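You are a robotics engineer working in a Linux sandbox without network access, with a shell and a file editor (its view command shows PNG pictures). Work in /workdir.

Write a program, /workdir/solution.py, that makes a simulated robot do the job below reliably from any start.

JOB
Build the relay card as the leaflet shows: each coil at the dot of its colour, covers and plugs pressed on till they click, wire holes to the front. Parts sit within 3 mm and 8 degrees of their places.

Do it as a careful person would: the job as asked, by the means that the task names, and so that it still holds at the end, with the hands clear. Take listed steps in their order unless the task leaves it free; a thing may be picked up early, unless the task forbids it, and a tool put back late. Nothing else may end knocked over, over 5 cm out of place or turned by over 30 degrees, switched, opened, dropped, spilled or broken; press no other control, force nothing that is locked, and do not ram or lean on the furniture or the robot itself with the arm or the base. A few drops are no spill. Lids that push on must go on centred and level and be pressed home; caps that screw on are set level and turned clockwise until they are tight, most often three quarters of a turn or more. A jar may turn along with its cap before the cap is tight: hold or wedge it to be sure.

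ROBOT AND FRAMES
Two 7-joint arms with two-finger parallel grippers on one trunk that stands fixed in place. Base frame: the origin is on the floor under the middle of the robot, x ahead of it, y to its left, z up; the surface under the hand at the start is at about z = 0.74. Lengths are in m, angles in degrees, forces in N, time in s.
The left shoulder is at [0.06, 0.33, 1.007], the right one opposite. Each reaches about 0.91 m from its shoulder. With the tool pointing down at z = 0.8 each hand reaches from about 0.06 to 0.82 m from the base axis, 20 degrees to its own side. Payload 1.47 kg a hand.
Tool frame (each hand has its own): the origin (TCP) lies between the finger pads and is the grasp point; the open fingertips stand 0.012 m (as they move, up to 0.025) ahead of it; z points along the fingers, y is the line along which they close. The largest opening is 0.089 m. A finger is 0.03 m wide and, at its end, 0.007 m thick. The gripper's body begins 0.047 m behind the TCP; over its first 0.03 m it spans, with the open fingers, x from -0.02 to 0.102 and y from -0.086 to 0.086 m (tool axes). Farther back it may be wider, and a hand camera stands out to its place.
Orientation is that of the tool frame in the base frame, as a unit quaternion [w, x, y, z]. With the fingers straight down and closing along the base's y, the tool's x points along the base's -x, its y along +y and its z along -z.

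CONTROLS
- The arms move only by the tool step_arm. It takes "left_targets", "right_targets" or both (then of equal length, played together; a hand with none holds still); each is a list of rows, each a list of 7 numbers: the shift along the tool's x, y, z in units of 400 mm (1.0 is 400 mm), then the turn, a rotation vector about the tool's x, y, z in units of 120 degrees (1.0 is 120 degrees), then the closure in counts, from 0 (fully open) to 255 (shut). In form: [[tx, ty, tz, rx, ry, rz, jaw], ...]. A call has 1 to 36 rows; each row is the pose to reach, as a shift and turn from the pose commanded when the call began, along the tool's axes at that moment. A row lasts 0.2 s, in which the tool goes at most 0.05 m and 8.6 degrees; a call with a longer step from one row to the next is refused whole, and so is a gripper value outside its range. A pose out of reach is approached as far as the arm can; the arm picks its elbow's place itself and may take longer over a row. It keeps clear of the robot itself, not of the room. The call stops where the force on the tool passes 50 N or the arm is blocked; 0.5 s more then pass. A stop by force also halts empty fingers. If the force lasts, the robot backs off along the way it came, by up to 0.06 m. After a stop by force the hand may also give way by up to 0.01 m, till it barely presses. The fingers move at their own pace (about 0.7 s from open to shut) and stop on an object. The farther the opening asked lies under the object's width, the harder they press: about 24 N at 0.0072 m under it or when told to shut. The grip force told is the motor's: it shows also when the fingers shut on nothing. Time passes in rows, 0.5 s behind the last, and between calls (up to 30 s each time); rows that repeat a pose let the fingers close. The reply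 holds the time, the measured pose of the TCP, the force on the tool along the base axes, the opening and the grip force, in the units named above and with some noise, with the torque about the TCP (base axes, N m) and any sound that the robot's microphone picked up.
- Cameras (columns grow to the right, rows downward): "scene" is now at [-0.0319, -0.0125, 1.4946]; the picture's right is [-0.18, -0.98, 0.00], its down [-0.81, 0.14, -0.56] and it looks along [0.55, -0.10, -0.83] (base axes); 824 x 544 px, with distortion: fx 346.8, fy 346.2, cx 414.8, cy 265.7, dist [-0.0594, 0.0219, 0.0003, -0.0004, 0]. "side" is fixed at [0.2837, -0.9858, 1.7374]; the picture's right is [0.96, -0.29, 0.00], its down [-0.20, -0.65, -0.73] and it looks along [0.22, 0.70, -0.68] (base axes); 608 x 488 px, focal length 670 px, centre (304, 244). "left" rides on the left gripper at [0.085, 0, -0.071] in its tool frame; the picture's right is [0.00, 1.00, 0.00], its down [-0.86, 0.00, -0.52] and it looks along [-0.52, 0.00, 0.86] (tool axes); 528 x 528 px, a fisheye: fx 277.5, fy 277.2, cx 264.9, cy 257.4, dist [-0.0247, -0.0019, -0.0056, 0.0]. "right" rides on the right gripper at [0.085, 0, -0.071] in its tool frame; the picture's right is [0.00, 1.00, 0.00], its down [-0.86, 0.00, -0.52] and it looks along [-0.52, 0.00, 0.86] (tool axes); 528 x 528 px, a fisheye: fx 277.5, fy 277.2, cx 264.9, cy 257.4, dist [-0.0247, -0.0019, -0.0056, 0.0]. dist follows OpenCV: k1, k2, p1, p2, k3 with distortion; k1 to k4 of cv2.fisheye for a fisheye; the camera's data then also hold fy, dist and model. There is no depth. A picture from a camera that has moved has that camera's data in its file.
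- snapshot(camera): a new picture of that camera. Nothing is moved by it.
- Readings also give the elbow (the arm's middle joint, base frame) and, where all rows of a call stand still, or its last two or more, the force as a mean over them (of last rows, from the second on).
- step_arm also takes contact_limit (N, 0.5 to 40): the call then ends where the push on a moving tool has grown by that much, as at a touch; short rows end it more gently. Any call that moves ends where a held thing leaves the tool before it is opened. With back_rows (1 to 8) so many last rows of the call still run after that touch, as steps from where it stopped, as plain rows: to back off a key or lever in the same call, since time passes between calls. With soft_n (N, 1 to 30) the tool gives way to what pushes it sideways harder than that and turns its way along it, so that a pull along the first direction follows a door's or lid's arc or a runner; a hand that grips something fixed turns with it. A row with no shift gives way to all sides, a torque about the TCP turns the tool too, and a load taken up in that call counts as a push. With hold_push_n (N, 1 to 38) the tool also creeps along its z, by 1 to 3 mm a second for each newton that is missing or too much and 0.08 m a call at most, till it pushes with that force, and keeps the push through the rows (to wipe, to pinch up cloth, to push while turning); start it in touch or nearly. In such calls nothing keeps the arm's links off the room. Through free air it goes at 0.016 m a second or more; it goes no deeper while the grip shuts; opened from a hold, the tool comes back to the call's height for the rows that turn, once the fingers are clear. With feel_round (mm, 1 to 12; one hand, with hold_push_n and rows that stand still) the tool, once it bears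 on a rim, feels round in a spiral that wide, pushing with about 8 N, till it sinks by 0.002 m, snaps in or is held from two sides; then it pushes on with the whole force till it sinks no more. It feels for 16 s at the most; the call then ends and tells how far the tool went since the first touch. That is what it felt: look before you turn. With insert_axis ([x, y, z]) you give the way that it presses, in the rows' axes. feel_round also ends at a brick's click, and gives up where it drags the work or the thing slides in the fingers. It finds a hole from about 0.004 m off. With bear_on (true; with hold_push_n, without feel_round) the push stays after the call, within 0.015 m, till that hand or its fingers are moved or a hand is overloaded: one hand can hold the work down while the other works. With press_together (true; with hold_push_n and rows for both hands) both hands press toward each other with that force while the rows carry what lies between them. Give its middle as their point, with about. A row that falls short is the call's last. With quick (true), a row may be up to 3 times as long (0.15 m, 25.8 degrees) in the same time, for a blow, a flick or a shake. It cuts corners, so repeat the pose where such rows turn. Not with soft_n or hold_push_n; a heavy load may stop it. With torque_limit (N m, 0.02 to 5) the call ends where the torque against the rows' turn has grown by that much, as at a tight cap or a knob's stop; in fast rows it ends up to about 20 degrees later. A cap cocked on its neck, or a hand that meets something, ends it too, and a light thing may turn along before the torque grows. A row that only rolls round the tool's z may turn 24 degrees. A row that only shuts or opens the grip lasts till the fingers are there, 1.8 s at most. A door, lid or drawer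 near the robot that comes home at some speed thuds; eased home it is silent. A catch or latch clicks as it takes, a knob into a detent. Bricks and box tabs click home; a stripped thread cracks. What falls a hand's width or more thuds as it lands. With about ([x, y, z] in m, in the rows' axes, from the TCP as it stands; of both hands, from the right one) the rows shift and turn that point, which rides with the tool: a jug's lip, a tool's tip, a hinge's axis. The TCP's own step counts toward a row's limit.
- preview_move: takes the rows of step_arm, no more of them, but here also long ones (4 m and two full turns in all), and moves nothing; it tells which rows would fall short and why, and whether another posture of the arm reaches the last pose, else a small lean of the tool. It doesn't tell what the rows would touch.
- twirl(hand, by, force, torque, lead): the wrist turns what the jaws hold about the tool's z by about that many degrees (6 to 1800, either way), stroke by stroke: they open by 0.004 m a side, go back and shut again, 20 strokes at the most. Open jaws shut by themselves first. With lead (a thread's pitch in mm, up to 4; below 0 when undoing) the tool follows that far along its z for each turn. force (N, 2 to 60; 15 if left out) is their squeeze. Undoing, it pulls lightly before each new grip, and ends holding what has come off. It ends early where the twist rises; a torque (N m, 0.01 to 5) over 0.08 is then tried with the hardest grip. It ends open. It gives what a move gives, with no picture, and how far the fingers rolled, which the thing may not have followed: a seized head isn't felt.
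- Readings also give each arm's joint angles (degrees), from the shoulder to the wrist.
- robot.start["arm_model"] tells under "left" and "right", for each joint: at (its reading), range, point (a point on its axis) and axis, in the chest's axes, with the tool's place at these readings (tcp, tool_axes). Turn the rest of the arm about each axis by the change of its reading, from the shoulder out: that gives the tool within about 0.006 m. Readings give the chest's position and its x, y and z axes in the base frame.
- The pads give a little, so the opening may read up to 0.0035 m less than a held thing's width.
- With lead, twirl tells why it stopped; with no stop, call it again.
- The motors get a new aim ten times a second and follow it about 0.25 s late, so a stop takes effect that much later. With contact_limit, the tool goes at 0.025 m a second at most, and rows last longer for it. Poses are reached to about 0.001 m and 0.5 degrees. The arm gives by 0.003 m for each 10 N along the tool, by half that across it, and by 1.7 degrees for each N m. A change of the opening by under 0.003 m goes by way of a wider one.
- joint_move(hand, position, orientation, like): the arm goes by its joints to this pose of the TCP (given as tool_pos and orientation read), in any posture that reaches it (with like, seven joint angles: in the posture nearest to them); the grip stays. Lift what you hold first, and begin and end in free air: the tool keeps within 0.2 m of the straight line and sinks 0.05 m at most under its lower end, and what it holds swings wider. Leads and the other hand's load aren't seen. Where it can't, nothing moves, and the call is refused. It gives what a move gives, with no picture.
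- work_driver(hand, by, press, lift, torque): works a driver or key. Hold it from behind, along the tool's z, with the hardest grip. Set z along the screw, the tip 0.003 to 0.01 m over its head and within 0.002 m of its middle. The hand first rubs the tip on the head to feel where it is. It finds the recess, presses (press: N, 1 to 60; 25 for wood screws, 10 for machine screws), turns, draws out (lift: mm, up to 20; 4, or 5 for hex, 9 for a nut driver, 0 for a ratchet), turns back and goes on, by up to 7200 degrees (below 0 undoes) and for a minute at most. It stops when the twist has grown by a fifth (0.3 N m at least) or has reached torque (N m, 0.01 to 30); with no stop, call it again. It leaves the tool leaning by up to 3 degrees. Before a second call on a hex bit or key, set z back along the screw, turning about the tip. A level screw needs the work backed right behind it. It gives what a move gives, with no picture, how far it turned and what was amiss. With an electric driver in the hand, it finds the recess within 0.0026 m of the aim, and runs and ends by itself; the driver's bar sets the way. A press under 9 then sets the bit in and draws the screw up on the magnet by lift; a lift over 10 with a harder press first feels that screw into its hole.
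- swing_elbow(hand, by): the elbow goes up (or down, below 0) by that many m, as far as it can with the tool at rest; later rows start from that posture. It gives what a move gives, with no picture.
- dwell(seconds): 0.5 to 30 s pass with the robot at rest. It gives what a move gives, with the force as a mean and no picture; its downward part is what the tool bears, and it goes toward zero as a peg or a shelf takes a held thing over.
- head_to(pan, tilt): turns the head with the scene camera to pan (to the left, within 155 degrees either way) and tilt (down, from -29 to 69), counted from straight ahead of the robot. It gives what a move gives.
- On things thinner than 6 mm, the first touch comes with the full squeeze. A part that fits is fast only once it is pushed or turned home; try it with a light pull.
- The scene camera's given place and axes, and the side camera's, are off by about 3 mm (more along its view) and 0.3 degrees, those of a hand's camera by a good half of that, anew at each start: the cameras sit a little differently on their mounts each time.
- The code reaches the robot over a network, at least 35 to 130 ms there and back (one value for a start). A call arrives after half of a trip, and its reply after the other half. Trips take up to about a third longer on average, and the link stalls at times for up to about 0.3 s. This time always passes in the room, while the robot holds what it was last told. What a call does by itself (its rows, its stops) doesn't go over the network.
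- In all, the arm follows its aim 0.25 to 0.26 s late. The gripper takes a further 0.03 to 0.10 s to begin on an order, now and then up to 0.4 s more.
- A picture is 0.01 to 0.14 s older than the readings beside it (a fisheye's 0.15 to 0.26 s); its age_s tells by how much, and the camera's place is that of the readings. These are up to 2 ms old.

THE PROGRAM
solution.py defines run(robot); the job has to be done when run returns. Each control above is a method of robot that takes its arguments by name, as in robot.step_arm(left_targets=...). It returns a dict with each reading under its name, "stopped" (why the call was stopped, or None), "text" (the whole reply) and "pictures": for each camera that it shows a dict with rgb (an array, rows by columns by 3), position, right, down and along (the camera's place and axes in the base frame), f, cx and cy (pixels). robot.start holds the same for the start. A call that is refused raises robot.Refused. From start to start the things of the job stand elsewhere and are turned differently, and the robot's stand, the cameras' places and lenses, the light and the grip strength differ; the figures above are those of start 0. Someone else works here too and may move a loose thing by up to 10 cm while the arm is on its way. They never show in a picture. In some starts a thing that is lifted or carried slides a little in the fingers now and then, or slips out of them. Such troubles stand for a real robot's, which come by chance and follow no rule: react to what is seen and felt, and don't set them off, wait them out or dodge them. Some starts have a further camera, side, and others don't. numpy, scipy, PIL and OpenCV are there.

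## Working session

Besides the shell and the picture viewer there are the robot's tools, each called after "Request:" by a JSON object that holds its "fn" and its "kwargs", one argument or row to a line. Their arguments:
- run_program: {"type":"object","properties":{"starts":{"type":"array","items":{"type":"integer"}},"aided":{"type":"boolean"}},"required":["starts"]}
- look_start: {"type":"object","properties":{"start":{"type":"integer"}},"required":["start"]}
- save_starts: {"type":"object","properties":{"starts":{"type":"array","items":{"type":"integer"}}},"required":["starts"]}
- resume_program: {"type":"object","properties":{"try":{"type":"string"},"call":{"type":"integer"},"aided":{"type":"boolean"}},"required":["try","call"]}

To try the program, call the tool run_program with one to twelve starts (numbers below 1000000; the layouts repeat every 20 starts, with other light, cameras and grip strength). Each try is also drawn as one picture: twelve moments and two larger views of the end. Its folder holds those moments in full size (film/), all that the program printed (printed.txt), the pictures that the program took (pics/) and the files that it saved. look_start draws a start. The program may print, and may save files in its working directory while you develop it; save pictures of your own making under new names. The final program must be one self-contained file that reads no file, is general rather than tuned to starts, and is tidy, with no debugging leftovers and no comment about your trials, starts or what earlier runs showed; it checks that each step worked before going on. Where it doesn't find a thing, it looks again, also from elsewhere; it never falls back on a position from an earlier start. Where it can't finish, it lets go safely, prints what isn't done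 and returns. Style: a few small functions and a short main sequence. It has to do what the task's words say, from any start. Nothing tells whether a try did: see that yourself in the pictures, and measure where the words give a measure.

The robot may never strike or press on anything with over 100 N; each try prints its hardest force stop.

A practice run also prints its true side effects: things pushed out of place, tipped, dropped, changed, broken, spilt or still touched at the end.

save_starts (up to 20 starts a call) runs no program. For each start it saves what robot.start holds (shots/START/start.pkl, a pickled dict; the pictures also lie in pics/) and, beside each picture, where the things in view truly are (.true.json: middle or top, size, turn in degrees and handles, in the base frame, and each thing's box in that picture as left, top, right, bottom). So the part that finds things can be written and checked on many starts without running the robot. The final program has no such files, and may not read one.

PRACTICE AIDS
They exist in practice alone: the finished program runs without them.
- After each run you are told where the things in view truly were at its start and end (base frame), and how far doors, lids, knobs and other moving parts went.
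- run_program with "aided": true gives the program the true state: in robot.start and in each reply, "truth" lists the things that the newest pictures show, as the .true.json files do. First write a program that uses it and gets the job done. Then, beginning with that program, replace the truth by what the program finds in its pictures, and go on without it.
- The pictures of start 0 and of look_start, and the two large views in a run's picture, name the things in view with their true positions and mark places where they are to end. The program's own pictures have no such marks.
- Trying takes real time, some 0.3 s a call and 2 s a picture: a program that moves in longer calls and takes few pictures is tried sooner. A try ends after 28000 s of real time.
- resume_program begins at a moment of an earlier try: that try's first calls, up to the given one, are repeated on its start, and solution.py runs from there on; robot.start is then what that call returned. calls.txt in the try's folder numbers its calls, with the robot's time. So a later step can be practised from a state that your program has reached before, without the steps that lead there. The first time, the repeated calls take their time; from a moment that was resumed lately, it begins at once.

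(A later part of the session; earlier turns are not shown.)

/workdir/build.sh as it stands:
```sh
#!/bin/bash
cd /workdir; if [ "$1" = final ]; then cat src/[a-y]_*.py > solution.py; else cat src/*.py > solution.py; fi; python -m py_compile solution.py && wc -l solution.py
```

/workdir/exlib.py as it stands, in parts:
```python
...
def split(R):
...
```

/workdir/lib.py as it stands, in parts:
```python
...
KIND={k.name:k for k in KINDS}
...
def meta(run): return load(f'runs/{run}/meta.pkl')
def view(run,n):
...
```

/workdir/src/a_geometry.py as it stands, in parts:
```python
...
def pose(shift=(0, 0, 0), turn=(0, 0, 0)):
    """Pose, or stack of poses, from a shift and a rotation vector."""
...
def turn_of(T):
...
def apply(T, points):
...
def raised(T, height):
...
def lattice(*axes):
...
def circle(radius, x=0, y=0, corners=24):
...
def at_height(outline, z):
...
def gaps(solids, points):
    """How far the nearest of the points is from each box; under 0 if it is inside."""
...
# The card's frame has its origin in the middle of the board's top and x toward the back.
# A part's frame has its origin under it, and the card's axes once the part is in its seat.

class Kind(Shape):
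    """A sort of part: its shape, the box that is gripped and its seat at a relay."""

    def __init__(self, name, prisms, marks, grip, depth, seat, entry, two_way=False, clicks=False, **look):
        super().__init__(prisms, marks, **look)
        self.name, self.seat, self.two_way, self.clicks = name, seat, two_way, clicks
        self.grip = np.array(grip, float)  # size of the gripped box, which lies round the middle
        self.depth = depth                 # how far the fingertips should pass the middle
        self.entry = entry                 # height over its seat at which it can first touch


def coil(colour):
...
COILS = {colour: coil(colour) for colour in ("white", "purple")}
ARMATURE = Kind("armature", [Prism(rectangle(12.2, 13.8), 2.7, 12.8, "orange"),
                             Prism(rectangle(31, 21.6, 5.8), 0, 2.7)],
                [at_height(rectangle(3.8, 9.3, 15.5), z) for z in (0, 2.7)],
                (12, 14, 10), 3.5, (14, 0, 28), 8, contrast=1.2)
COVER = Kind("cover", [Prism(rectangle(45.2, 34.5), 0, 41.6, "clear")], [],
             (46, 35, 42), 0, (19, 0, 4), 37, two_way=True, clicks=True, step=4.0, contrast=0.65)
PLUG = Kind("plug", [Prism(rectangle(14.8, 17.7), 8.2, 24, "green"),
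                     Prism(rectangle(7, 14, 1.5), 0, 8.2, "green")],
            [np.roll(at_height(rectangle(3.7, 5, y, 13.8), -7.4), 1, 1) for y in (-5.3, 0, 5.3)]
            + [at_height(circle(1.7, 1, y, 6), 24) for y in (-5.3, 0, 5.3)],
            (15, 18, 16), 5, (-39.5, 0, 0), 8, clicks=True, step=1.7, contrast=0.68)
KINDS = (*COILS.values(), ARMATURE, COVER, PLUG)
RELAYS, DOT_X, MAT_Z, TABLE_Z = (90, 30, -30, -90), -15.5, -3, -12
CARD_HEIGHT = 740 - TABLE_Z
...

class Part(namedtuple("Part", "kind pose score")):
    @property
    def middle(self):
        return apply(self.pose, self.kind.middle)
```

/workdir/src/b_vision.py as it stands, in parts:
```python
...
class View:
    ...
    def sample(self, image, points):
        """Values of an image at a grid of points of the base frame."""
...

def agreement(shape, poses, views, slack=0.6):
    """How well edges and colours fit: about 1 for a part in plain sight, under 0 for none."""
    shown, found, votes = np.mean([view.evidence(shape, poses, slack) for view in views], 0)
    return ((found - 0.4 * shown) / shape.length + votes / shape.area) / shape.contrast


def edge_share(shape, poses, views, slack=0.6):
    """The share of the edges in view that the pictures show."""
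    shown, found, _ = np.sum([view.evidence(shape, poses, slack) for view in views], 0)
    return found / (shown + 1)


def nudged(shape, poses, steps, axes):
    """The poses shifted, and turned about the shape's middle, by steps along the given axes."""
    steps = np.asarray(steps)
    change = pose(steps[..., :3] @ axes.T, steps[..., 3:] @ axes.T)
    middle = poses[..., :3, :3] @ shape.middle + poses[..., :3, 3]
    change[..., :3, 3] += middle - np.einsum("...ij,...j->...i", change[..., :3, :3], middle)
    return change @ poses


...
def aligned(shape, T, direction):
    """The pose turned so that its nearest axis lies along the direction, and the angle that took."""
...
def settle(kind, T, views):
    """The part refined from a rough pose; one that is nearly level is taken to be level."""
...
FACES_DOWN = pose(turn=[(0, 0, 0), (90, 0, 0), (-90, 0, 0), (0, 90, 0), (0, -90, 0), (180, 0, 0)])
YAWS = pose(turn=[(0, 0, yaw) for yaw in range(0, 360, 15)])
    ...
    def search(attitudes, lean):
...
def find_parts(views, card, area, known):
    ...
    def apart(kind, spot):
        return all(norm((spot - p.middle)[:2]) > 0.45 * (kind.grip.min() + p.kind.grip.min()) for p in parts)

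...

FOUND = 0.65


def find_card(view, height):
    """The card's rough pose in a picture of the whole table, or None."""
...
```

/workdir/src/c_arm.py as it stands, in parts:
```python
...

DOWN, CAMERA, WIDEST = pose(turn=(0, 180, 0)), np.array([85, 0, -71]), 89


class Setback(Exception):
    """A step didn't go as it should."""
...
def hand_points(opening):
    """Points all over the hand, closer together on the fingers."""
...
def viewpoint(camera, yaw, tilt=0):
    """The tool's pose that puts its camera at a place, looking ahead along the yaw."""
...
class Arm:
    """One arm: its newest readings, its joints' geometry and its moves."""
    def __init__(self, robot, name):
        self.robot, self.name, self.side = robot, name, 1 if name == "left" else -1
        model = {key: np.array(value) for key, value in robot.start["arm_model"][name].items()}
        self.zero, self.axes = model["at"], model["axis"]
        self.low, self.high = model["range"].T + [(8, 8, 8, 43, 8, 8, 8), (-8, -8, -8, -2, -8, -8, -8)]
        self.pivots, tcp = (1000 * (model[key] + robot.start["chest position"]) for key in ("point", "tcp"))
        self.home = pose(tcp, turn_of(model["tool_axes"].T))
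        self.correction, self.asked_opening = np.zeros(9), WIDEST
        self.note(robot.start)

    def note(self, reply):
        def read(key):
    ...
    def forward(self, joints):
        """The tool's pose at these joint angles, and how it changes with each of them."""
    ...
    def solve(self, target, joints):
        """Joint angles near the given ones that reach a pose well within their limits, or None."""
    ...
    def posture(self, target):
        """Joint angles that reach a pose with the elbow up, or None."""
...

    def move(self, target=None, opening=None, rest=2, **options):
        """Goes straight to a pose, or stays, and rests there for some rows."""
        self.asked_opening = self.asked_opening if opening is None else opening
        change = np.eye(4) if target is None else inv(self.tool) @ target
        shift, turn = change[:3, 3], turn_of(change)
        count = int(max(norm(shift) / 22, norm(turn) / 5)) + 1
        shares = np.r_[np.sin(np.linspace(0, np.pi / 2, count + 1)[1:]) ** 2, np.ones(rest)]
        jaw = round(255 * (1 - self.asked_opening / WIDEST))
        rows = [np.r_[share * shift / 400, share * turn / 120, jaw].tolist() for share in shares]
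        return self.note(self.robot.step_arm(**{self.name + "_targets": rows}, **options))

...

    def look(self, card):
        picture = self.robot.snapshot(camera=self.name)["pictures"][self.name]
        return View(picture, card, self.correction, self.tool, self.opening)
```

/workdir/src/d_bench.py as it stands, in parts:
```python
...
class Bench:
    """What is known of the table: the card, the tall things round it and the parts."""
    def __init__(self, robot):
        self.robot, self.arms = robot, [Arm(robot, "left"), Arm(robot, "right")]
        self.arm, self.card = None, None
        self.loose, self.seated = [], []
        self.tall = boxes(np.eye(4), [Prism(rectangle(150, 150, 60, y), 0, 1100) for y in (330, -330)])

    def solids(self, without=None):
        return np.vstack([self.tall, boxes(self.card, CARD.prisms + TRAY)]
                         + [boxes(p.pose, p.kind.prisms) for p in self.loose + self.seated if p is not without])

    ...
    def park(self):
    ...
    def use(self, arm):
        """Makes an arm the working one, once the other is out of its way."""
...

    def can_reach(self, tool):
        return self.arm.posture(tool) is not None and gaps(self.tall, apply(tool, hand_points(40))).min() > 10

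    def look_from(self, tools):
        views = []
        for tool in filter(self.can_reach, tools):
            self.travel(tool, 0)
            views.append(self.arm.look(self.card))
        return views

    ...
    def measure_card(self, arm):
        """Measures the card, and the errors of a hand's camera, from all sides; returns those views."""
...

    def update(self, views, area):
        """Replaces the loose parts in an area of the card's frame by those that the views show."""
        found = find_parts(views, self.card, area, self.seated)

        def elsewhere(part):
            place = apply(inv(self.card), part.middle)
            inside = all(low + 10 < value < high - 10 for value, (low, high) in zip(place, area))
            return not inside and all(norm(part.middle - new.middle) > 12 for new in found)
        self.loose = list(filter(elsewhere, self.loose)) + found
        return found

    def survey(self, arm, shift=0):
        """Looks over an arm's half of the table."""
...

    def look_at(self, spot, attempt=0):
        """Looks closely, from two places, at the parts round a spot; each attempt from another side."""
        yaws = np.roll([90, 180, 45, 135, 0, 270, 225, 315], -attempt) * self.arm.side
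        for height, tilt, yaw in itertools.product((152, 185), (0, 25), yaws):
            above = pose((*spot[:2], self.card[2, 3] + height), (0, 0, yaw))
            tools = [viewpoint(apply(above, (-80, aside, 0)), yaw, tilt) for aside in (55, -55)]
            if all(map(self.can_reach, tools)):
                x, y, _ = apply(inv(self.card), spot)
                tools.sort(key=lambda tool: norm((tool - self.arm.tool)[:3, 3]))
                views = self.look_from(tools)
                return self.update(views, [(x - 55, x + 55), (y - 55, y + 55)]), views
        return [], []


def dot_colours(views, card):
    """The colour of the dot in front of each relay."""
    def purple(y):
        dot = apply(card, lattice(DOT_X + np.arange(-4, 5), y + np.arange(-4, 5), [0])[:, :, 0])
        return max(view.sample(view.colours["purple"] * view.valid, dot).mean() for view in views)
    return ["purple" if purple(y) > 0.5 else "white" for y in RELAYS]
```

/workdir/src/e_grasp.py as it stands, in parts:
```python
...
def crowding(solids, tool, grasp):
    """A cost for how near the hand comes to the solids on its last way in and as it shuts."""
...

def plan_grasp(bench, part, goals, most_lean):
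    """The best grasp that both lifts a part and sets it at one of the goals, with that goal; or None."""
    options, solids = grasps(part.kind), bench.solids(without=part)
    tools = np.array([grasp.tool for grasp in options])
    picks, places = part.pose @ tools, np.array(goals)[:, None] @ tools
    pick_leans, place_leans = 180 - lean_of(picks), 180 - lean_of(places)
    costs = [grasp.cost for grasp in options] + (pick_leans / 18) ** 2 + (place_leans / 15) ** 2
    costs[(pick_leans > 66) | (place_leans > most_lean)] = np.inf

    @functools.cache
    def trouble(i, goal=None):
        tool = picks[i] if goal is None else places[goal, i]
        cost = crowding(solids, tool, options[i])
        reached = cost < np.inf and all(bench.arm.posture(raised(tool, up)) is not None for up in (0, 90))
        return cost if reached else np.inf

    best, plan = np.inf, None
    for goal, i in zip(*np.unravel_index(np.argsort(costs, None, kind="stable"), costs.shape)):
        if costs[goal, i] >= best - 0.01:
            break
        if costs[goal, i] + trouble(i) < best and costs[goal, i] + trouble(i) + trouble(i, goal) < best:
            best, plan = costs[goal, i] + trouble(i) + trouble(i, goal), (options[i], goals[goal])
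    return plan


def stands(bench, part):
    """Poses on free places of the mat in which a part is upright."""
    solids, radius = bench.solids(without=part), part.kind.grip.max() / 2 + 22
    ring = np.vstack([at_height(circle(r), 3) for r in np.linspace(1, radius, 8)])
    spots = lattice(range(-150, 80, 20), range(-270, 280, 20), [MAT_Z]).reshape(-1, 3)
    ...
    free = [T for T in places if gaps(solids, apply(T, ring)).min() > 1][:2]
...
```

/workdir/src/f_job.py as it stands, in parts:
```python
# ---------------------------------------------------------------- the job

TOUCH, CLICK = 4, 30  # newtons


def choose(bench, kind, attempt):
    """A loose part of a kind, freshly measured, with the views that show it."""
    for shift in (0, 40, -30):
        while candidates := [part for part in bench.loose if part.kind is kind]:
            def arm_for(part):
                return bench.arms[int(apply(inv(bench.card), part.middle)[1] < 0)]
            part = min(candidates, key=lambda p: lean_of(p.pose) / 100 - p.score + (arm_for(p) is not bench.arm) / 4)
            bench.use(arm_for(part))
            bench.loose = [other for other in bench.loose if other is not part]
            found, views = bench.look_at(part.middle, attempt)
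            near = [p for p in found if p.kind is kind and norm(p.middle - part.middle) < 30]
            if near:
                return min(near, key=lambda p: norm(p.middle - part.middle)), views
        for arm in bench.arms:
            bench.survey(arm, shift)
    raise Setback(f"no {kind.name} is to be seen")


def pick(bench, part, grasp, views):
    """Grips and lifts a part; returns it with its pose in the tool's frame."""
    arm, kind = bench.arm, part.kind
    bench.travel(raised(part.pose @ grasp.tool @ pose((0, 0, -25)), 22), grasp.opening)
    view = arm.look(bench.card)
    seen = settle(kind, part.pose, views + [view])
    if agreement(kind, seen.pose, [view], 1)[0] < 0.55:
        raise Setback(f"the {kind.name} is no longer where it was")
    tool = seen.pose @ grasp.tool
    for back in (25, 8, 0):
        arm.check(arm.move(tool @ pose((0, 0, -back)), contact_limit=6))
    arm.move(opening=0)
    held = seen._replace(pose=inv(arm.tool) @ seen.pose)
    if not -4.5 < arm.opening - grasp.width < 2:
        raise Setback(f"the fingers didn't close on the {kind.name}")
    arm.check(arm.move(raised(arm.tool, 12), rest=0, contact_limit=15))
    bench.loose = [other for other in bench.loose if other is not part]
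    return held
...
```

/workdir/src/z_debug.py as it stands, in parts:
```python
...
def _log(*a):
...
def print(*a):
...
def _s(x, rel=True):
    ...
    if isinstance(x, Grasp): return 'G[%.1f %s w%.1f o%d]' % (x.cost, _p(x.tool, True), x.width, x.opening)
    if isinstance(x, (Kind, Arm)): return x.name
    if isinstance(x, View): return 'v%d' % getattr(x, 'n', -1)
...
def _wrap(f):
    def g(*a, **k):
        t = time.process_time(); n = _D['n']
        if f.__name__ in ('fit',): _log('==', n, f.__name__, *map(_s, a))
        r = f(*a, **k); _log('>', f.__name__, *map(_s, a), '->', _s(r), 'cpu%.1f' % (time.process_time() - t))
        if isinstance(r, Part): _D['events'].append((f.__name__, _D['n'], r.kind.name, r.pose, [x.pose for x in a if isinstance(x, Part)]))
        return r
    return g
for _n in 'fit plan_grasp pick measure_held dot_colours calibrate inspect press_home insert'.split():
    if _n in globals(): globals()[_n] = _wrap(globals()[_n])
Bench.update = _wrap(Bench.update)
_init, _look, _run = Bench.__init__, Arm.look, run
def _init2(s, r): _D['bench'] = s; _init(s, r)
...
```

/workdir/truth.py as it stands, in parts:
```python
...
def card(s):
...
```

```bash
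cd /workdir && cp -r src src_v1 && python - <<'E'
import re
def sub(f,a,b):
    s=open(f).read(); assert s.count(a)==1,(f,a,s.count(a)); open(f,'w').write(s.replace(a,b))
f='src/a_geometry.py'
sub(f,'''class Part(namedtuple("Part", "kind pose score")):
    @property
    def middle(self):
        return apply(self.pose, self.kind.middle)
''','''class Part:
    """A kind at a pose, with how well the pictures agree."""

    def __init__(self, kind, T, score=1.0):
        self.kind, self.pose, self.score, self.middle = kind, T, score, apply(T, kind.middle)
''')
sub(f,'(14, 0, 28), 8, contrast','(14.3, 0, 28.5), 8, contrast')
sub(f,'(-39.5, 0, 0), 8, clicks','(-39.5, 0, 1), 8, clicks')
f='src/c_arm.py'
s=open(f).read()
i=s.index('    def move(self'); j=s.index('    def look(self')
s=s[:i]+'''    def command(self, control, target, **arguments):
        """Runs a control toward a pose and keeps track of the pose that is then commanded."""
        try:
            reply = self.note(control(**arguments))
        except self.robot.Refused as refusal:
            raise Setback(f"a move was refused: {refusal}") from refusal
        self.aim = self.tool if reply["stopped"] or "hold_push_n" in arguments else target
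        if reply["stopped"] and ("left the tool" in reply["stopped"] or not arguments.keys() & BY_FEEL):
            raise Setback(reply["stopped"])
        if norm((self.tool - self.aim)[:3, 3]) > 8:
            self.aim = self.tool
            raise Setback(f"the {self.name} arm fell short")
        return reply

    def move(self, target, opening=None, rest=0, **options):
        """Goes straight to a pose, slowly if by feel, and rests there for some rows."""
        self.asked_opening = self.asked_opening if opening is None else opening
        change = inv(self.aim) @ target
        shift, turn = change[:3, 3], turn_of(change)
        count = min(int(max(norm(shift) / (3.5 if options else 22), norm(turn) / 5)) + 1, 30)
        shares = np.r_[np.sin(np.linspace(0, np.pi / 2, count + 1)[1:]) ** 2, np.ones(rest)]
        jaw = round(255 * (1 - self.asked_opening / WIDEST))
        rows = [np.r_[share * shift / 400, share * turn / 120, jaw].tolist() for share in shares]
        return self.command(self.robot.step_arm, target, **{self.name + "_targets": rows}, **options)

    def sink(self, height):
        """Goes straight down to a height, or till something is touched."""
        return self.move(raised(self.aim, height - self.aim[2, 3]), contact_limit=TOUCH)

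    def travel(self, target, solids, opening=None, load=np.zeros((0, 3))):
        """Goes up, across by the joints and down to a pose, as low as the solids allow."""
        points = np.vstack([hand_points(round(max(self.opening, opening or 0))), load])
        for height in np.array([0, 12, 25, 40, 60, 85, 120, 160, 220]) + min(self.aim[2, 3], target[2, 3]):
            start, end = (raised(T, max(0, height - T[2, 3])) for T in (self.aim, target))
            first, last = self.solve(start, self.joints), self.posture(end)
            if first is None:
                first = self.joints
            if last is not None and all(gaps(solids, apply(self.forward(joints)[0], points)).min() > 4
                                        for joints in np.linspace(first, last, 20)):
                break
        else:
            raise Setback("there is no free way")
        if height > self.aim[2, 3] + 1:
            self.move(start)
        x, y, z, w = Rotation.from_matrix(end[:3, :3]).as_quat().tolist()
        self.command(self.robot.joint_move, end, hand=self.name, position=(end[:3, 3] / 1000).tolist(),
                     orientation=[w, x, y, z], like=last.tolist())
        self.move(target, opening, rest=2)

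'''+s[j:]
s=s.replace('''        self.note(robot.start)
''','''        self.note(robot.start)
        self.aim = self.tool
''').replace('''np.array([85, 0, -71]), 89
''','''np.array([85, 0, -71]), 89
TOUCH, BY_FEEL = 4, {"contact_limit", "hold_push_n"}
''')
open(f,'w').write(s)
E
cat > t_there.py <<'E'
from lib import *
import sys
G=lattice(np.arange(-12,13,1.5),np.arange(-12,13,1.5),[0]).reshape(-1,3)
rng=np.random.default_rng(0)
for run in sys.argv[1:]:
    M=meta(run); ns=sorted(M['meta'])
    for name,n,kn,T,args in M['events']:
        if name!='pick': continue
        k=KIND[kn]; m=max(x for x in ns if x<n); v=view(run,m); T=args[0]
        def f(T):
            P=pose(G)@T; a=agreement(k,P,[v],1); e=edge_share(k,P,[v],1); c=norm(G,axis=1)<2.2
            return a[c].max(),a[norm(G,axis=1)>3.1].max(),e[c].max(),e[norm(G,axis=1)>3.1].max()
        print(run[4:],m,'%-12s'%kn,np.array(f(T)))
E
python t_there.py 005_start0 005_start11 005_start15 | sort -k3,4 | column -c 200
```

```text
bash: column: command not found
```

```bash
cd /workdir && python t_there.py 005_start0 005_start11 005_start15 | sort -k3,3 | paste - -
```

```text
start0 198 armature     [1.03 0.61 0.87 0.62]	start0 227 armature     [1.02 0.64 0.86 0.6 ]
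start0 256 armature     [1.04 0.58 0.86 0.65]	start0 287 armature     [0.96 0.55 0.79 0.59]
start11 213 armature     [0.96 0.67 0.78 0.68]	start11 242 armature     [1.06 0.71 0.88 0.64]
start11 271 armature     [1.02 0.64 0.84 0.63]	start11 302 armature     [0.98 0.6  0.85 0.63]
start15 492 armature     [1.04 0.56 0.86 0.7 ]	start15 545 armature     [0.87 0.68 0.7  0.57]
start15 574 armature     [1.   0.62 0.85 0.57]	start15 635 armature     [1.02 0.5  0.84 0.52]
start15 664 armature     [0.98 0.59 0.82 0.61]	start0 316 cover        [0.96 0.68 0.71 0.52]
start0 349 cover        [1.04 0.71 0.79 0.54]	start0 426 cover        [0.84 0.6  0.59 0.44]
start0 475 cover        [1.04 0.71 0.79 0.56]	start11 332 cover        [1.06 0.64 0.76 0.5 ]
start11 365 cover        [0.95 0.58 0.68 0.47]	start11 398 cover        [0.96 0.62 0.73 0.41]
start11 431 cover        [1.1  0.62 0.87 0.54]	start15 695 cover        [1.05 0.68 0.78 0.52]
start15 728 cover        [1.12 0.66 0.79 0.51]	start15 761 cover        [0.91 0.58 0.76 0.53]
start15 794 cover        [1.09 0.71 0.77 0.54]	start0 510 plug         [0.88 0.4  0.81 0.51]
start0 544 plug         [0.98 0.43 0.84 0.6 ]	start0 579 plug         [1.06 0.48 0.82 0.6 ]
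start0 614 plug         [0.8  0.34 0.79 0.59]	start11 464 plug         [1.04 0.45 0.83 0.59]
start11 499 plug         [0.99 0.46 0.78 0.58]	start11 532 plug         [1.02 0.43 0.85 0.59]
start11 566 plug         [1.16 0.45 0.89 0.57]	start15 828 plug         [0.88 0.41 0.79 0.5 ]
start15 862 plug         [1.13 0.43 0.88 0.57]	start15 897 plug         [1.   0.48 0.86 0.6 ]
start15 930 plug         [1.01 0.45 0.83 0.6 ]	start0 109 purple coil  [0.99 0.28 0.89 0.53]
start0 139 purple coil  [0.96 0.37 0.85 0.47]	start11 109 purple coil  [0.99 0.31 0.85 0.46]
start11 138 purple coil  [0.92 0.3  0.88 0.53]	start15 265 purple coil  [0.92 0.24 0.87 0.41]
start15 433 purple coil  [0.95 0.27 0.87 0.46]	start0 169 white coil   [1.16 0.59 0.88 0.58]
start0 80 white coil   [0.65 0.   0.88 0.51]	start11 167 white coil   [0.69 0.17 0.87 0.57]
start11 80 white coil   [0.78 0.3  0.82 0.54]	start15 462 white coil   [1.22 0.38 0.86 0.55]
start15 80 white coil   [0.62 0.05 0.84 0.62]	
```

```bash
cd /workdir && cat > t_there2.py <<'E'
from lib import *
import sys,re
R=np.vstack([(0,0,0)]+[at_height(circle(r,corners=12),0) for r in (4,7,11)])
def so(k,T,vs):
    a=agreement(k,pose(R)@T,vs,1); return round(float(a[0]),2),round(float(a[0]-a[1:].max()),2)
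res={}
for run in sys.argv[1:]:
    M=meta(run); ns=sorted(M['meta']); L=open(f'runs/{run}/log.txt').read().split('\n')
    for i,l in enumerate(L):
        if 'no longer' in l:
            n=int(L[i-1].split()[0]); v=view(run,n); kn=re.search('the (.*) is no',l).group(1)
            T=min((T for k,T in v.m['loose'] if k==kn),key=lambda T:norm((T-v.tool)[:2,3])); print(run,n,kn,so(KIND[kn],T,[v]))
        if l.startswith('> fit') and 'True' in l:
            n=int(L[i-1].split()[0]); v=view(run,n); kn,y=re.search(r'fit  (.*) (-?\d+) ->',l).groups(); y=int(y); k=KIND[kn]
            for tag,yy in (('here',y),('next',y-60)):
                if yy<-90: continue
                T=v.card@pose(np.add(k.seat,(0,yy,0))); p=settle(k,T,[v]); res.setdefault((kn,tag),[]).append(so(k,p.pose,[v]))
for k,r in res.items(): print(k,r)
E
python t_there2.py 005_start0 005_start11 005_start15
```

```text
Traceback (most recent call last):
  File "/workdir/t_there2.py", line 11, in <module>
    n=int(L[i-1].split()[0]); v=view(run,n); kn=re.search('the (.*) is no',l).group(1)
                                ~~~~^^^^^^^
  File "/workdir/lib.py", line 34, in view
    m=meta(run)['meta'][n]; import json
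      ~~~~~~~~~~~~~~~~~^^^
KeyError: 387
```

```bash
cd /workdir && sed -i 's/n=int(L\[i-1\].split()\[0\]); v=view(run,n); kn=re/n=max(x for x in ns if x<=int(L[i-1].split()[0])); v=view(run,n); kn=re/' t_there2.py && python t_there2.py 005_start0 005_start11 005_start15
```

```text
005_start0 384 cover (0.33, 0.26)
005_start0 398 cover (0.45, 0.42)
005_start0 412 cover (0.42, 0.32)
005_start0 461 cover (0.4, 0.29)
('white coil', 'here') [(0.55, 0.61), (0.71, 0.58), (0.68, 0.68), (0.75, 0.63), (0.65, 0.61), (0.78, 0.68)]
('white coil', 'next') [(-0.91, -0.22), (-0.89, -0.32), (-0.91, -0.23)]
('purple coil', 'here') [(0.91, 0.59), (0.87, 0.57), (0.87, 0.59), (0.96, 0.6), (0.87, 0.52), (0.97, 0.66)]
('purple coil', 'next') [(-0.87, -0.25), (-0.83, -0.3), (-0.79, -0.12), (-0.79, -0.17), (-0.81, -0.2), (-0.88, -0.27)]
('armature', 'here') [(-0.5, -0.21), (-0.17, -0.92), (-0.43, -0.84), (0.15, -0.72), (1.01, 0.26), (-0.53, -0.1), (0.99, 0.24), (0.82, -0.02), (1.03, 0.29), (1.0, 0.39), (1.03, 0.38), (0.96, 0.39)]
('armature', 'next') [(-0.77, -0.15), (-0.65, -0.04), (-0.66, -0.13), (-0.64, -0.06), (-0.68, -0.07), (-0.66, -0.18), (-0.72, -0.11), (-0.75, -0.11), (-0.7, -0.14)]
('cover', 'here') [(1.0, 0.0), (0.72, 0.15), (0.2, -0.23), (0.49, -0.15), (0.95, 0.19), (0.91, 0.11), (1.03, 0.15), (0.8, 0.04), (1.03, 0.26), (0.81, 0.31), (0.69, 0.2), (1.01, 0.28)]
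('cover', 'next') [(-0.33, -0.03), (-0.44, -0.15), (-0.03, -0.24), (-0.67, -0.16), (-0.3, -0.07), (-0.2, 0.04), (-0.54, -0.1), (-0.52, -0.04), (-0.37, -0.05)]
('plug', 'here') [(0.9, 0.34), (0.99, 0.37), (0.16, -0.38), (1.09, 0.41), (0.89, 0.24), (1.05, 0.35), (1.1, 0.44), (0.77, -0.29), (0.96, 0.32), (1.11, 0.45), (1.15, 0.5), (1.12, 0.46)]
('plug', 'next') [(0.29, 0.03), (-0.44, -0.39), (0.3, -0.04), (0.08, -0.32), (0.12, -0.27), (0.14, -0.41), (0.43, 0.06), (0.2, -0.17), (0.17, -0.21)]
```

```bash
cd /workdir && cat > ed.py <<'E'
def sub(f,a,b):
    f='/workdir/src/'+[x for x in __import__('os').listdir('/workdir/src') if x.startswith(f+'_')][0]
    s=open(f).read(); assert s.count(a)==1,(f,a,s.count(a)); open(f,'w').write(s.replace(a,b))
def between(f,a,b,new):
    f='/workdir/src/'+[x for x in __import__('os').listdir('/workdir/src') if x.startswith(f+'_')][0]
    s=open(f).read(); i=s.index(a); j=s.index(b,i) if b else len(s); open(f,'w').write(s[:i]+new+s[j:])
E
python - <<'E'
from ed import *
between('b','def edge_share','def nudged','''def shows(views, kind, T):
    """Whether the views show a part at this pose more clearly than anywhere just beside it."""
    shifts = np.vstack([(0, 0, 0)] + [at_height(circle(radius, corners=12), 0) for radius in (4.5, 7, 11)])
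    scores = agreement(kind, pose(shifts) @ T, views, 1)
    return scores[0] > max(scores[1:].max() + 0.05, 0.25)


''')
sub('b','''FOUND = 0.65


''','')
sub('b','''def agreement(''','''FOUND, SURE = 0.65, 0.8  # agreements at which a part is likely, and certain


def agreement(''')
sub('b','norm((spot - p.middle)[:2]) > 0.45','norm((spot - p.middle) * (1, 1, 0.8)) > 0.45')
between('d','    def can_reach','    def look_from','''    def can_reach(self, arm, tool):
        return arm.posture(tool) is not None and gaps(self.tall, apply(tool, hand_points(40))).min() > 10

''')
sub('d','''        for tool in filter(self.can_reach, tools):
            self.travel(tool, 0)
            views.append(self.arm.look(self.card))
''','''        for tool in tools:
            if self.can_reach(self.arm, tool):
                self.travel(tool, 0)
                views.append(self.arm.look(self.card))
''')
sub('d','''    def update(self''','''    def lacks(self, kind):
        """Whether the card needs more of a kind than have been clearly seen."""
        return sum(p.kind is kind for p in self.seats) > sum(p.kind is kind and p.score > SURE
                                                             for p in self.loose + self.seated)

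    def update(self''')
sub('d','''        return found

''','''        self.loose = [part for part in self.loose if part.score > SURE or self.lacks(part.kind)]

''')
sub('d','self.loose, self.seated = [], []','self.seats, self.seated, self.loose = [], [], []')
between('d','    def look_at','def dot_colours','''    def look_at(self, spot, attempt):
        """Two close views of a spot; each attempt looks from another side."""
        yaws = np.roll([90, 180, 45, 135, 0, 270, 225, 315], -attempt) * self.arm.side
        for height, tilt, yaw in itertools.product((152, 185), (0, 25), yaws):
            above = pose((*spot[:2], self.card[2, 3] + height), (0, 0, yaw))
            tools = [viewpoint(apply(above, (-80, aside, 0)), yaw, tilt) for aside in (55, -55)]
            if all(self.can_reach(self.arm, tool) for tool in tools):
                return self.look_from(sorted(tools, key=lambda tool: norm((tool - self.arm.tool)[:3, 3])))
        raise Setback("a place is out of the camera's reach")

    def measure(self, part):
        """A loose part as close views show it now, and those views."""
        x, y, _ = apply(inv(self.card), part.middle)
        for attempt in range(2):
            views = self.look_at(part.middle, self.setbacks + attempt)
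            self.update(views, [(x - 55, x + 55), (y - 55, y + 55)])
            for seen in sorted(self.loose, key=lambda other: norm(other.middle - part.middle)):
                if seen.kind is part.kind and norm(seen.middle - part.middle) < 30:
                    return seen, views
        raise Setback(f"the {part.kind.name} is no longer where it was")

    def inspect(self):
        """Checks the uppermost parts that no click holds; one not seen in its seat counts as missing."""
        views = [self.arm.look(self.card)]
        uppermost = {round(apply(inv(self.card), part.middle)[1]): part for part in self.seated}
        for part in (part for part in uppermost.values() if not part.kind.clicks):
            for attempt in range(3):
                if attempt:
                    views = self.look_at(part.middle, attempt - 1)
                seen = settle(part.kind, part.pose, views)
                if (seen.score > 0.5 and shows(views, part.kind, seen.pose) and norm(seen.middle - part.middle) < 2.5
                        and norm(turn_of(seen.pose @ inv(part.pose))) < 6):
                    break
            else:
                self.seated.remove(part)

    def take_stock(self):
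        """After a setback: checks the card and searches the table for whatever is missing."""
        self.inspect()
        for arm in sorted(self.arms, key=lambda arm: arm is not self.arm):
            if any(map(self.lacks, KINDS)):
                self.survey(arm, (-30, 0, 40)[self.setbacks % 3])


''')
sub('d','self.arm, self.card = None, None','self.arm, self.card, self.setbacks = None, None, 0')
between('d','def dot_colours',None,'''def seats_of(card, views):
    """All parts at their places on the card, in the leaflet's order; a coil has the colour of its dot."""
    def coil_at(y):
        dot = apply(card, lattice(DOT_X + np.arange(-4, 5), y + np.arange(-4, 5), [0])[:, :, 0])
        purple = max(view.sample(view.colours["purple"] * view.valid, dot).mean() for view in views)
        return COILS["purple" if purple > 0.5 else "white"]
    order = [(coil_at(y), y) for y in RELAYS] + list(itertools.product((ARMATURE, COVER, PLUG), RELAYS))
    return [Part(kind, card @ pose(np.add(kind.seat, (0, y, 0)))) for kind, y in order]


''')
sub('e','''part's frame
''','''part's frame
Move = namedtuple("Move", "part arm grasp goal final")
''')
sub('e','def plan_grasp(bench, part, goals, most_lean):','def plan_grasp(bench, arm, part, goals, most_lean=62):')
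sub('e','np.array(goals)[:, None] @ tools','np.reshape(goals, (-1, 1, 4, 4)) @ tools')
sub('e','bench.arm.posture(raised','arm.posture(raised')
between('e','def stands',None,'''def stands(bench, part, attitudes):
    """Poses of a part on free places of the mat, in these attitudes and facing all ways."""
    solids, radius = bench.solids(without=part), part.kind.grip.max() / 2 + 22
    ring = np.vstack([at_height(circle(r), 3) for r in np.linspace(1, radius, 8)])
    spots = lattice(range(-150, 80, 20), range(-270, 280, 20), [MAT_Z]).reshape(-1, 3)
    places = bench.card @ pose(sorted(spots, key=lambda spot: norm(spot - (-130, 15, 0))))
    free = [T for T in places if gaps(solids, apply(T, ring)).min() > 1][:2]
    resting = [raised(T, -apply(T, part.kind.edges)[:, 2].min()) for T in attitudes @ pose(-part.kind.middle)]
    return [place @ yaw @ T for place in free for T in resting for yaw in YAWS[::3]]


def goals_for(bench, part, seats, stage):
    """Where a part may go: into its seat, else upright on the mat, else laid so that it can be stood up."""
    if stage == 0:
        return seats
    upright = stands(bench, part, pose(turn=part.kind.set_down))
    if stage == 1:
        return upright
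    return [T for T in stands(bench, part, FACES_DOWN[1:5])[:32]
            if any(plan_grasp(bench, arm, Part(part.kind, T), upright) for arm in bench.arms)]


def plan_move(bench, parts, seat):
    """The most direct move that can be made with one of the parts toward filling a seat."""
    seats = [seat.pose, seat.pose @ pose(turn=(0, 0, 180))][:1 + seat.kind.two_way]
    for stage, part in itertools.product(range(3), parts):
        goals = goals_for(bench, part, seats if part.kind is seat.kind else [], stage)
        for arm in sorted(bench.arms, key=lambda arm: -arm.side * apply(inv(bench.card), part.middle)[1]):
            plan = plan_grasp(bench, arm, part, goals, 62 if stage else 20)
            if plan:
                return Move(part, arm, *plan, stage == 0)
    raise Setback(f"there is no room to grip a {seat.kind.name}" if parts else f"no {seat.kind.name} is in sight")


''')
sub('a','two_way=False, clicks=False, **look):','two_way=False, clicks=False,\n                 set_down=((0, 0, 0),), **look):')
sub('a','''can first touch
''','''can first touch
        self.set_down = set_down           # leans from which it comes to stand when it is let go
''')
sub('a','8, clicks=True, step=1.7,','8, clicks=True, set_down=[(0, -1.5, 0)], step=1.7,')
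open('src/f_job.py','w').write('''# ---------------------------------------------------------------- the job

def holds(arm, grasp):
    return arm.asked_opening == 0 and -4 < arm.opening - grasp.width < 2


def pick(bench, part, grasp, views):
    """Grips and lifts a part that the views show; returns its pose in the tool's frame."""
    arm, kind = bench.arm, part.kind

    def look_again():
        views.append(arm.look(bench.card))
        T = settle(kind, part.pose, views).pose
        if not shows(views[-1:], kind, T):
            raise Setback(f"the {kind.name} is no longer where it was")
        return T

    bench.travel(raised(part.pose @ grasp.tool @ pose((0, 0, -25)), 22), grasp.opening)
    tool = look_again() @ grasp.tool
    for target, rest in ((tool @ pose((0, 0, -25)), 0), (tool, 2)):
        arm.move(target, rest=rest, contact_limit=TOUCH)
        if norm((arm.tool - target)[:3, 3]) > 3:
            raise Setback(f"something is in the way to the {kind.name}")
    T = look_again()
    arm.move(arm.aim, 0, rest=1)
    if not holds(arm, grasp):
        raise Setback(f"the fingers didn't close on the {kind.name}")
    held = aligned(kind, inv(arm.tool) @ T, np.array([0, 1, 0]))[0]
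    if arm.move(raised(arm.aim, 20), contact_limit=12)["stopped"]:
        raise Setback(f"the {kind.name} is stuck")
    return pose((0, -(held @ grasp.tool)[1, 3], 0)) @ held


def insert(bench, kind, held, seat):
    """Sets the held part into its seat by feel; tells whether it went home."""
    arm, tool = bench.arm, seat @ inv(held)

    def home(reply):
        return "heard: snap" in reply["text"] if kind.clicks else (arm.tool - tool)[2, 3] < 0.6 * kind.entry

    bench.travel(raised(tool, kind.entry + 15), load=apply(held, kind.points))
    for spiral in (3, 6):
        if home(arm.sink(tool[2, 3] - 4)):
            return True
        if (arm.tool - tool)[2, 3] > kind.entry + 8:
            break
        if home(arm.move(arm.aim, rest=8, hold_push_n=18 if kind.clicks else 6, feel_round=spiral,
                         insert_axis=(-arm.aim[2, :3]).tolist())):
            return True
    if arm.move(raised(arm.aim, kind.entry + 5), contact_limit=12)["stopped"]:
        raise Setback(f"the {kind.name} is stuck")
    return False


def set_down(bench, kind, held, stand):
    tool = stand @ inv(held)
    bench.travel(raised(tool, 15), load=apply(held, kind.points))
    bench.arm.sink(tool[2, 3] - 3)
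    bench.loose.append(Part(kind, stand))


def make(bench, move, views):
    """Makes a planned move; tells whether the part is then in its seat. If it won't go in, it goes on the mat."""
    part, arm, grasp, goal, final = move
    bench.use(arm)
    bench.loose.remove(part)
    try:
        held = pick(bench, part, grasp, views)
        if final and insert(bench, part.kind, held, goal):
            return True
        if final:
            goal = next((T for T in goals_for(bench, part, [], 1) if bench.can_reach(arm, T @ grasp.tool)
                         and crowding(bench.solids(), T @ grasp.tool, grasp) < 5), part.pose)
        set_down(bench, part.kind, held, goal)
        return False
    except Setback:
        arm.move(arm.aim)
        if holds(arm, grasp):
            arm.sink(CARD_HEIGHT)
        raise
    finally:
        arm.move(arm.aim, grasp.opening)
        arm.move(arm.aim @ pose((0, 0, -25)))
        arm.move(raised(arm.aim, 22), rest=2)


def fill(bench, seat):
    """Brings a loose part into a seat, by way of the mat if it can't be gripped for that where it lies."""
    for _ in range(5):
        parts = sorted((p for p in bench.loose if p.kind is seat.kind), key=lambda part: -part.score)
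        strays = [part for part in parts if (abs(apply(inv(bench.card), part.middle)[:2]) < (65, 140)).all()]
        rough = plan_move(bench, strays or parts, seat)
        bench.use(rough.arm)
        part, views = bench.measure(rough.part)
        if make(bench, plan_move(bench, [part], seat), views):
            bench.seated.append(seat)
            bench.inspect()
            break
    if seat not in bench.seated:
        raise Setback(f"the {seat.kind.name} isn't in its seat")


def prepare(bench):
    """Finds the card, reads its dots and finds the parts."""
    bench.find_card()
    views = [view for arm in bench.arms for view in bench.measure_card(arm)]
    bench.seats = seats_of(bench.card, views)
    for arm in reversed(bench.arms):
        bench.survey(arm)


def run(robot):
    bench, upset = Bench(robot), False
    while bench.setbacks < 14 and (not bench.seats or bench.empty_seats()):
        try:
            if not bench.seats:
                prepare(bench)
            elif upset:
                bench.take_stock()
            fill(bench, bench.empty_seats()[0])
            upset = False
        except Setback as setback:
            print(f"Setback: {setback}.")
            bench.setbacks, upset = bench.setbacks + 1, True
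    bench.park()
    print([s.kind.name for s in bench.empty_seats()])
''')
sub('d','''    def solids(''','''    def empty_seats(self):
        return [seat for seat in self.seats if seat not in self.seated]

    def solids(''')
between('z',"for _n in 'fit","_init, _look",'''for _n in 'fill plan_move pick calibrate insert set_down'.split():
    if _n in globals(): globals()[_n] = _wrap(globals()[_n])
def _upd(s, views, area, f=Bench.update):
    old = list(s.loose); t = time.process_time(); f(s, views, area); _log('> update', _s(views), _s([p for p in s.loose if p not in old]), 'n', len(s.loose) + len(s.seated), 'cpu%.1f' % (time.process_time() - t))
Bench.update = _upd
def shows(views, kind, T, f=shows):
    shifts = np.vstack([(0, 0, 0)] + [at_height(circle(radius, corners=12), 0) for radius in (4.5, 7, 11)])
    a = agreement(kind, pose(shifts) @ T, views, 1); r = f(views, kind, T)
    _log('> shows', _s(views), kind.name, _s(T), '%.2f %.2f' % (a[0], a[0] - a[1:].max()), r); return r
def _sink(s, h, f=Arm.sink):
    if _D.get('truth'): s.look(_D['bench'].card)
    r = f(s, h); _log('> sink over %.1f' % (s.tool[2, 3] - h - 4)); return r
Arm.sink = _sink
''')
sub('z',"('fit',)","('fill',)")
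sub('z',"    if isinstance(x, (Kind, Arm))","    if isinstance(x, np.ndarray) and x.shape == (4, 4) and x[2, 3] < 300: return _p(DOWN @ x)\n    if isinstance(x, (Kind, Arm))")
between('z',"        if isinstance(r, Part)","        return r","        if f.__name__ == 'pick': _D['events'].append((f.__name__, _D['n'], a[1].kind.name, r, [a[1].pose]))\n")
sub('z',"r = f(*a, **k); _log('>', f.__name__, *map(_s, a), '->'","r = f(*a, **k); _log('>', f.__name__, '->'")
E
./build.sh
```

```text
1130 solution.py
```

Request:
{"fn": "run_program", "kwargs": {
  "starts": [0,1,8],
  "aided": true
}}

```text
start 0: the program ran to its end; ended at 1334 s after 705 calls; force stops 0; side effects: none; picture: runs/007_start0/film.png
truly, at the start (base frame, m): white coil middle [0.595, 0.13, 0.758], turned -90.0 degrees; relay armature middle [0.638, 0.112, 0.755], turned 152.0 degrees; purple coil middle [0.595, 0.185, 0.758], turned -90.0 degrees; relay armature middle [0.329, 0.013, 0.746], turned 14.0 degrees; purple coil middle [0.54, 0.13, 0.758], turned -90.0 degrees; relay armature middle [0.673, 0.209, 0.746], turned -72.0 degrees; white coil middle [0.546, 0.202, 0.758], turned -117.0 degrees; relay armature middle [0.343, -0.273, 0.751], turned 113.0 degrees; clear relay cover middle [0.59, -0.26, 0.77], turned -90.0 degrees; green terminal plug middle [0.41, -0.13, 0.761], turned -90.0 degrees; clear relay cover middle [0.59, -0.33, 0.77], turned -90.0 degrees; green terminal plug middle [0.41, -0.18, 0.761], turned -90.0 degrees; clear relay cover middle [0.52, -0.242, 0.77], turned 36.0 degrees; green terminal plug middle [0.429, -0.226, 0.761], turned 89.0 degrees; clear relay cover middle [0.51, -0.33, 0.77], turned -90.0 degrees; green terminal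 plug middle [0.411, -0.264, 0.761], turned 21.0 degrees
truly, at the end (base frame, m): white coil middle [0.554, 0.02, 0.769], turned -90.0 degrees; relay armature middle [0.561, 0.02, 0.787], turned -90.0 degrees; purple coil middle [0.554, -0.099, 0.769], turned -90.0 degrees; relay armature middle [0.56, -0.1, 0.787], turned -90.0 degrees; purple coil middle [0.554, -0.04, 0.769], turned 90.0 degrees; relay armature middle [0.56, -0.039, 0.787], turned -91.0 degrees; white coil middle [0.554, -0.16, 0.769], turned -90.0 degrees; relay armature middle [0.56, -0.159, 0.787], turned -90.0 degrees; clear relay cover middle [0.559, -0.16, 0.777], turned 90.0 degrees; green terminal plug middle [0.5, -0.099, 0.765], turned -90.0 degrees; clear relay cover middle [0.559, -0.1, 0.777], turned -90.0 degrees; green terminal plug middle [0.5, -0.039, 0.765], turned -91.0 degrees; clear relay cover middle [0.559, -0.04, 0.777], turned -90.0 degrees; green terminal plug middle [0.5, 0.021, 0.765], turned -90.0 degrees; clear relay cover middle [0.559, 0.02, 0.777], turned 90.0 degrees; green terminal plug middle [0.5, -0.16, 0.765], turned -91.0 degrees
86 Setback: the white coil is no longer where it was.
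270 Setback: the left arm fell short.
581 Setback: the plug is no longer where it was.
solution.py:1075: UserWarning: Gimbal lock detected. Setting third angle to zero since it is not possible to uniquely determine all angles.
  if isinstance(x, (list, tuple)): return '[%d]' % len(x) if len(x) > 3 and isinstance(x[0], np.ndarray) else '[' + ' '.join(map(_s, x)) + ']'
610 Setback: there is no free way.
solution.py:1112: UserWarning: Gimbal lock detected. Setting third angle to zero since it is not possible to uniquely determine all angles.
  _log('> shows', _s(views), kind.name, _s(T), '%.2f %.2f' % (a[0], a[0] - a[1:].max()), r); return r
705 []

start 1: the program ran to its end; ended at 1051 s after 597 calls; force stops 0; side effects: none; picture: runs/007_start1/film.png
truly, at the start (base frame, m): white coil middle [0.595, 0.23, 0.758], turned -90.0 degrees; relay armature middle [0.563, 0.368, 0.746], turned 104.0 degrees; purple coil middle [0.595, 0.285, 0.758], turned -90.0 degrees; relay armature middle [0.406, 0.046, 0.755], turned -8.0 degrees; purple coil middle [0.54, 0.23, 0.758], turned -90.0 degrees; relay armature middle [0.627, 0.179, 0.755], turned 33.0 degrees; white coil middle [0.54, 0.285, 0.758], turned -90.0 degrees; relay armature middle [0.341, 0.261, 0.746], turned 100.0 degrees; clear relay cover middle [0.59, -0.16, 0.77], turned -90.0 degrees; green terminal plug middle [0.41, -0.03, 0.761], turned -90.0 degrees; clear relay cover middle [0.59, -0.23, 0.77], turned -90.0 degrees; green terminal plug middle [0.41, -0.08, 0.761], turned -90.0 degrees; clear relay cover middle [0.51, -0.16, 0.77], turned -90.0 degrees; green terminal plug middle [0.391, -0.112, 0.761], turned -172.0 degrees; clear relay cover middle [0.51, -0.23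, 0.77], turned -90.0 degrees; green terminal plug middle [0.395, -0.149, 0.756], turned -169.0 degrees
truly, at the end (base frame, m): white coil middle [0.554, -0.06, 0.769], turned -90.0 degrees; relay armature middle [0.561, -0.059, 0.787], turned -90.0 degrees; purple coil middle [0.554, 0.0, 0.769], turned -90.0 degrees; relay armature middle [0.561, 0.0, 0.787], turned -90.0 degrees; purple coil middle [0.554, 0.06, 0.769], turned -90.0 degrees; relay armature middle [0.561, 0.12, 0.787], turned -90.0 degrees; white coil middle [0.554, 0.12, 0.769], turned -90.0 degrees; relay armature middle [0.561, 0.06, 0.787], turned -90.0 degrees; clear relay cover middle [0.559, 0.0, 0.777], turned 90.0 degrees; green terminal plug middle [0.5, 0.12, 0.765], turned -91.0 degrees; clear relay cover middle [0.559, 0.12, 0.777], turned 90.0 degrees; green terminal plug middle [0.5, 0.06, 0.765], turned -91.0 degrees; clear relay cover middle [0.559, 0.06, 0.777], turned 90.0 degrees; green terminal plug middle [0.5, 0.0, 0.765], turned -91.0 degrees; clear relay cover middle [0.559, -0.06, 0.777], turned 90.0 degrees; green terminal plug middle [0.5, -0.06, 0.765], turned -90.0 degrees
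solution.py:1075: UserWarning: Gimbal lock detected. Setting third angle to zero since it is not possible to uniquely determine all angles.
  if isinstance(x, (list, tuple)): return '[%d]' % len(x) if len(x) > 3 and isinstance(x[0], np.ndarray) else '[' + ' '.join(map(_s, x)) + ']'
82 Setback: the white coil is no longer where it was.
solution.py:1112: UserWarning: Gimbal lock detected. Setting third angle to zero since it is not possible to uniquely determine all angles.
  _log('> shows', _s(views), kind.name, _s(T), '%.2f %.2f' % (a[0], a[0] - a[1:].max()), r); return r
597 []

start 8: the program ran to its end; ended at 2065 s after 988 calls; force stops 0; side effects: none; picture: runs/007_start8/film.png
truly, at the start (base frame, m): white coil middle [0.495, 0.08, 0.758], turned -90.0 degrees; relay armature middle [0.352, -0.019, 0.76], turned -127.0 degrees; purple coil middle [0.495, 0.135, 0.758], turned -90.0 degrees; relay armature middle [0.442, 0.18, 0.755], turned 57.0 degrees; purple coil middle [0.454, 0.092, 0.758], turned -81.0 degrees; relay armature middle [0.373, 0.192, 0.752], turned 139.0 degrees; white coil middle [0.44, 0.135, 0.758], turned -90.0 degrees; relay armature middle [0.294, 0.047, 0.755], turned 28.0 degrees; clear relay cover middle [0.49, -0.31, 0.77], turned -90.0 degrees; green terminal plug middle [0.313, -0.162, 0.761], turned 33.0 degrees; clear relay cover middle [0.49, -0.38, 0.77], turned -90.0 degrees; green terminal plug middle [0.338, -0.223, 0.756], turned -90.0 degrees; clear relay cover middle [0.41, -0.31, 0.77], turned -90.0 degrees; green terminal plug middle [0.31, -0.28, 0.761], turned -90.0 degrees; clear relay cover middle [0.41, -0.38, 0.77], turned -90.0 degrees; green terminal plug middle [0.31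, -0.33, 0.761], turned -90.0 degrees
truly, at the end (base frame, m): white coil middle [0.454, -0.03, 0.769], turned -90.0 degrees; relay armature middle [0.46, -0.15, 0.787], turned -90.0 degrees; purple coil middle [0.454, -0.15, 0.769], turned 90.0 degrees; relay armature middle [0.46, -0.09, 0.787], turned -90.0 degrees; purple coil middle [0.454, -0.09, 0.769], turned -90.0 degrees; relay armature middle [0.461, -0.209, 0.787], turned -90.0 degrees; white coil middle [0.454, -0.21, 0.769], turned 90.0 degrees; relay armature middle [0.461, -0.03, 0.787], turned -90.0 degrees; clear relay cover middle [0.459, -0.21, 0.777], turned -90.0 degrees; green terminal plug middle [0.4, -0.03, 0.765], turned -90.0 degrees; clear relay cover middle [0.459, -0.03, 0.777], turned 90.0 degrees; green terminal plug middle [0.308, -0.109, 0.756], turned -89.0 degrees; clear relay cover middle [0.459, -0.15, 0.777], turned 90.0 degrees; green terminal plug middle [0.4, -0.09, 0.765], turned -90.0 degrees; clear relay cover middle [0.459, -0.09, 0.777], turned -90.0 degrees; green terminal plug middle [0.4, -0.15, 0.765], turned -89.0 degrees
solution.py:1075: UserWarning: Gimbal lock detected. Setting third angle to zero since it is not possible to uniquely determine all angles.
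  if isinstance(x, (list, tuple)): return '[%d]' % len(x) if len(x) > 3 and isinstance(x[0], np.ndarray) else '[' + ' '.join(map(_s, x)) + ']'
116 Setback: no purple coil is in sight.
175 Setback: the white coil is no longer where it was.
244 Setback: stopped (left hand): the held thing left the tool; the commanded pose is now the measured one.
solution.py:1112: UserWarning: Gimbal lock detected. Setting third angle to zero since it is not possible to uniquely determine all angles.
  _log('> shows', _s(views), kind.name, _s(T), '%.2f %.2f' % (a[0], a[0] - a[1:].max()), r); return r
solution.py:1100: UserWarning: Gimbal lock detected. Setting third angle to zero since it is not possible to uniquely determine all angles.
  r = f(*a, **k); _log('>', f.__name__, '->', _s(r), 'cpu%.1f' % (time.process_time() - t))
572 Setback: stopped (right hand): the held thing left the tool; the commanded pose is now the measured one.
616 Setback: a move was refused: it found no way there; nothing moved.
681 Setback: a move was refused: it found no way there; nothing moved.
719 Setback: the plug is no longer where it was.
764 Setback: a move was refused: it found no way there; nothing moved.
829 Setback: a move was refused: it found no way there; nothing moved.
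861 Setback: the plug is no longer where it was.
925 Setback: a move was refused: it found no way there; nothing moved.
984 Setback: there is no room to grip a plug.
985 Setback: there is no room to grip a plug.
986 Setback: there is no room to grip a plug.
988 ['plug']
```

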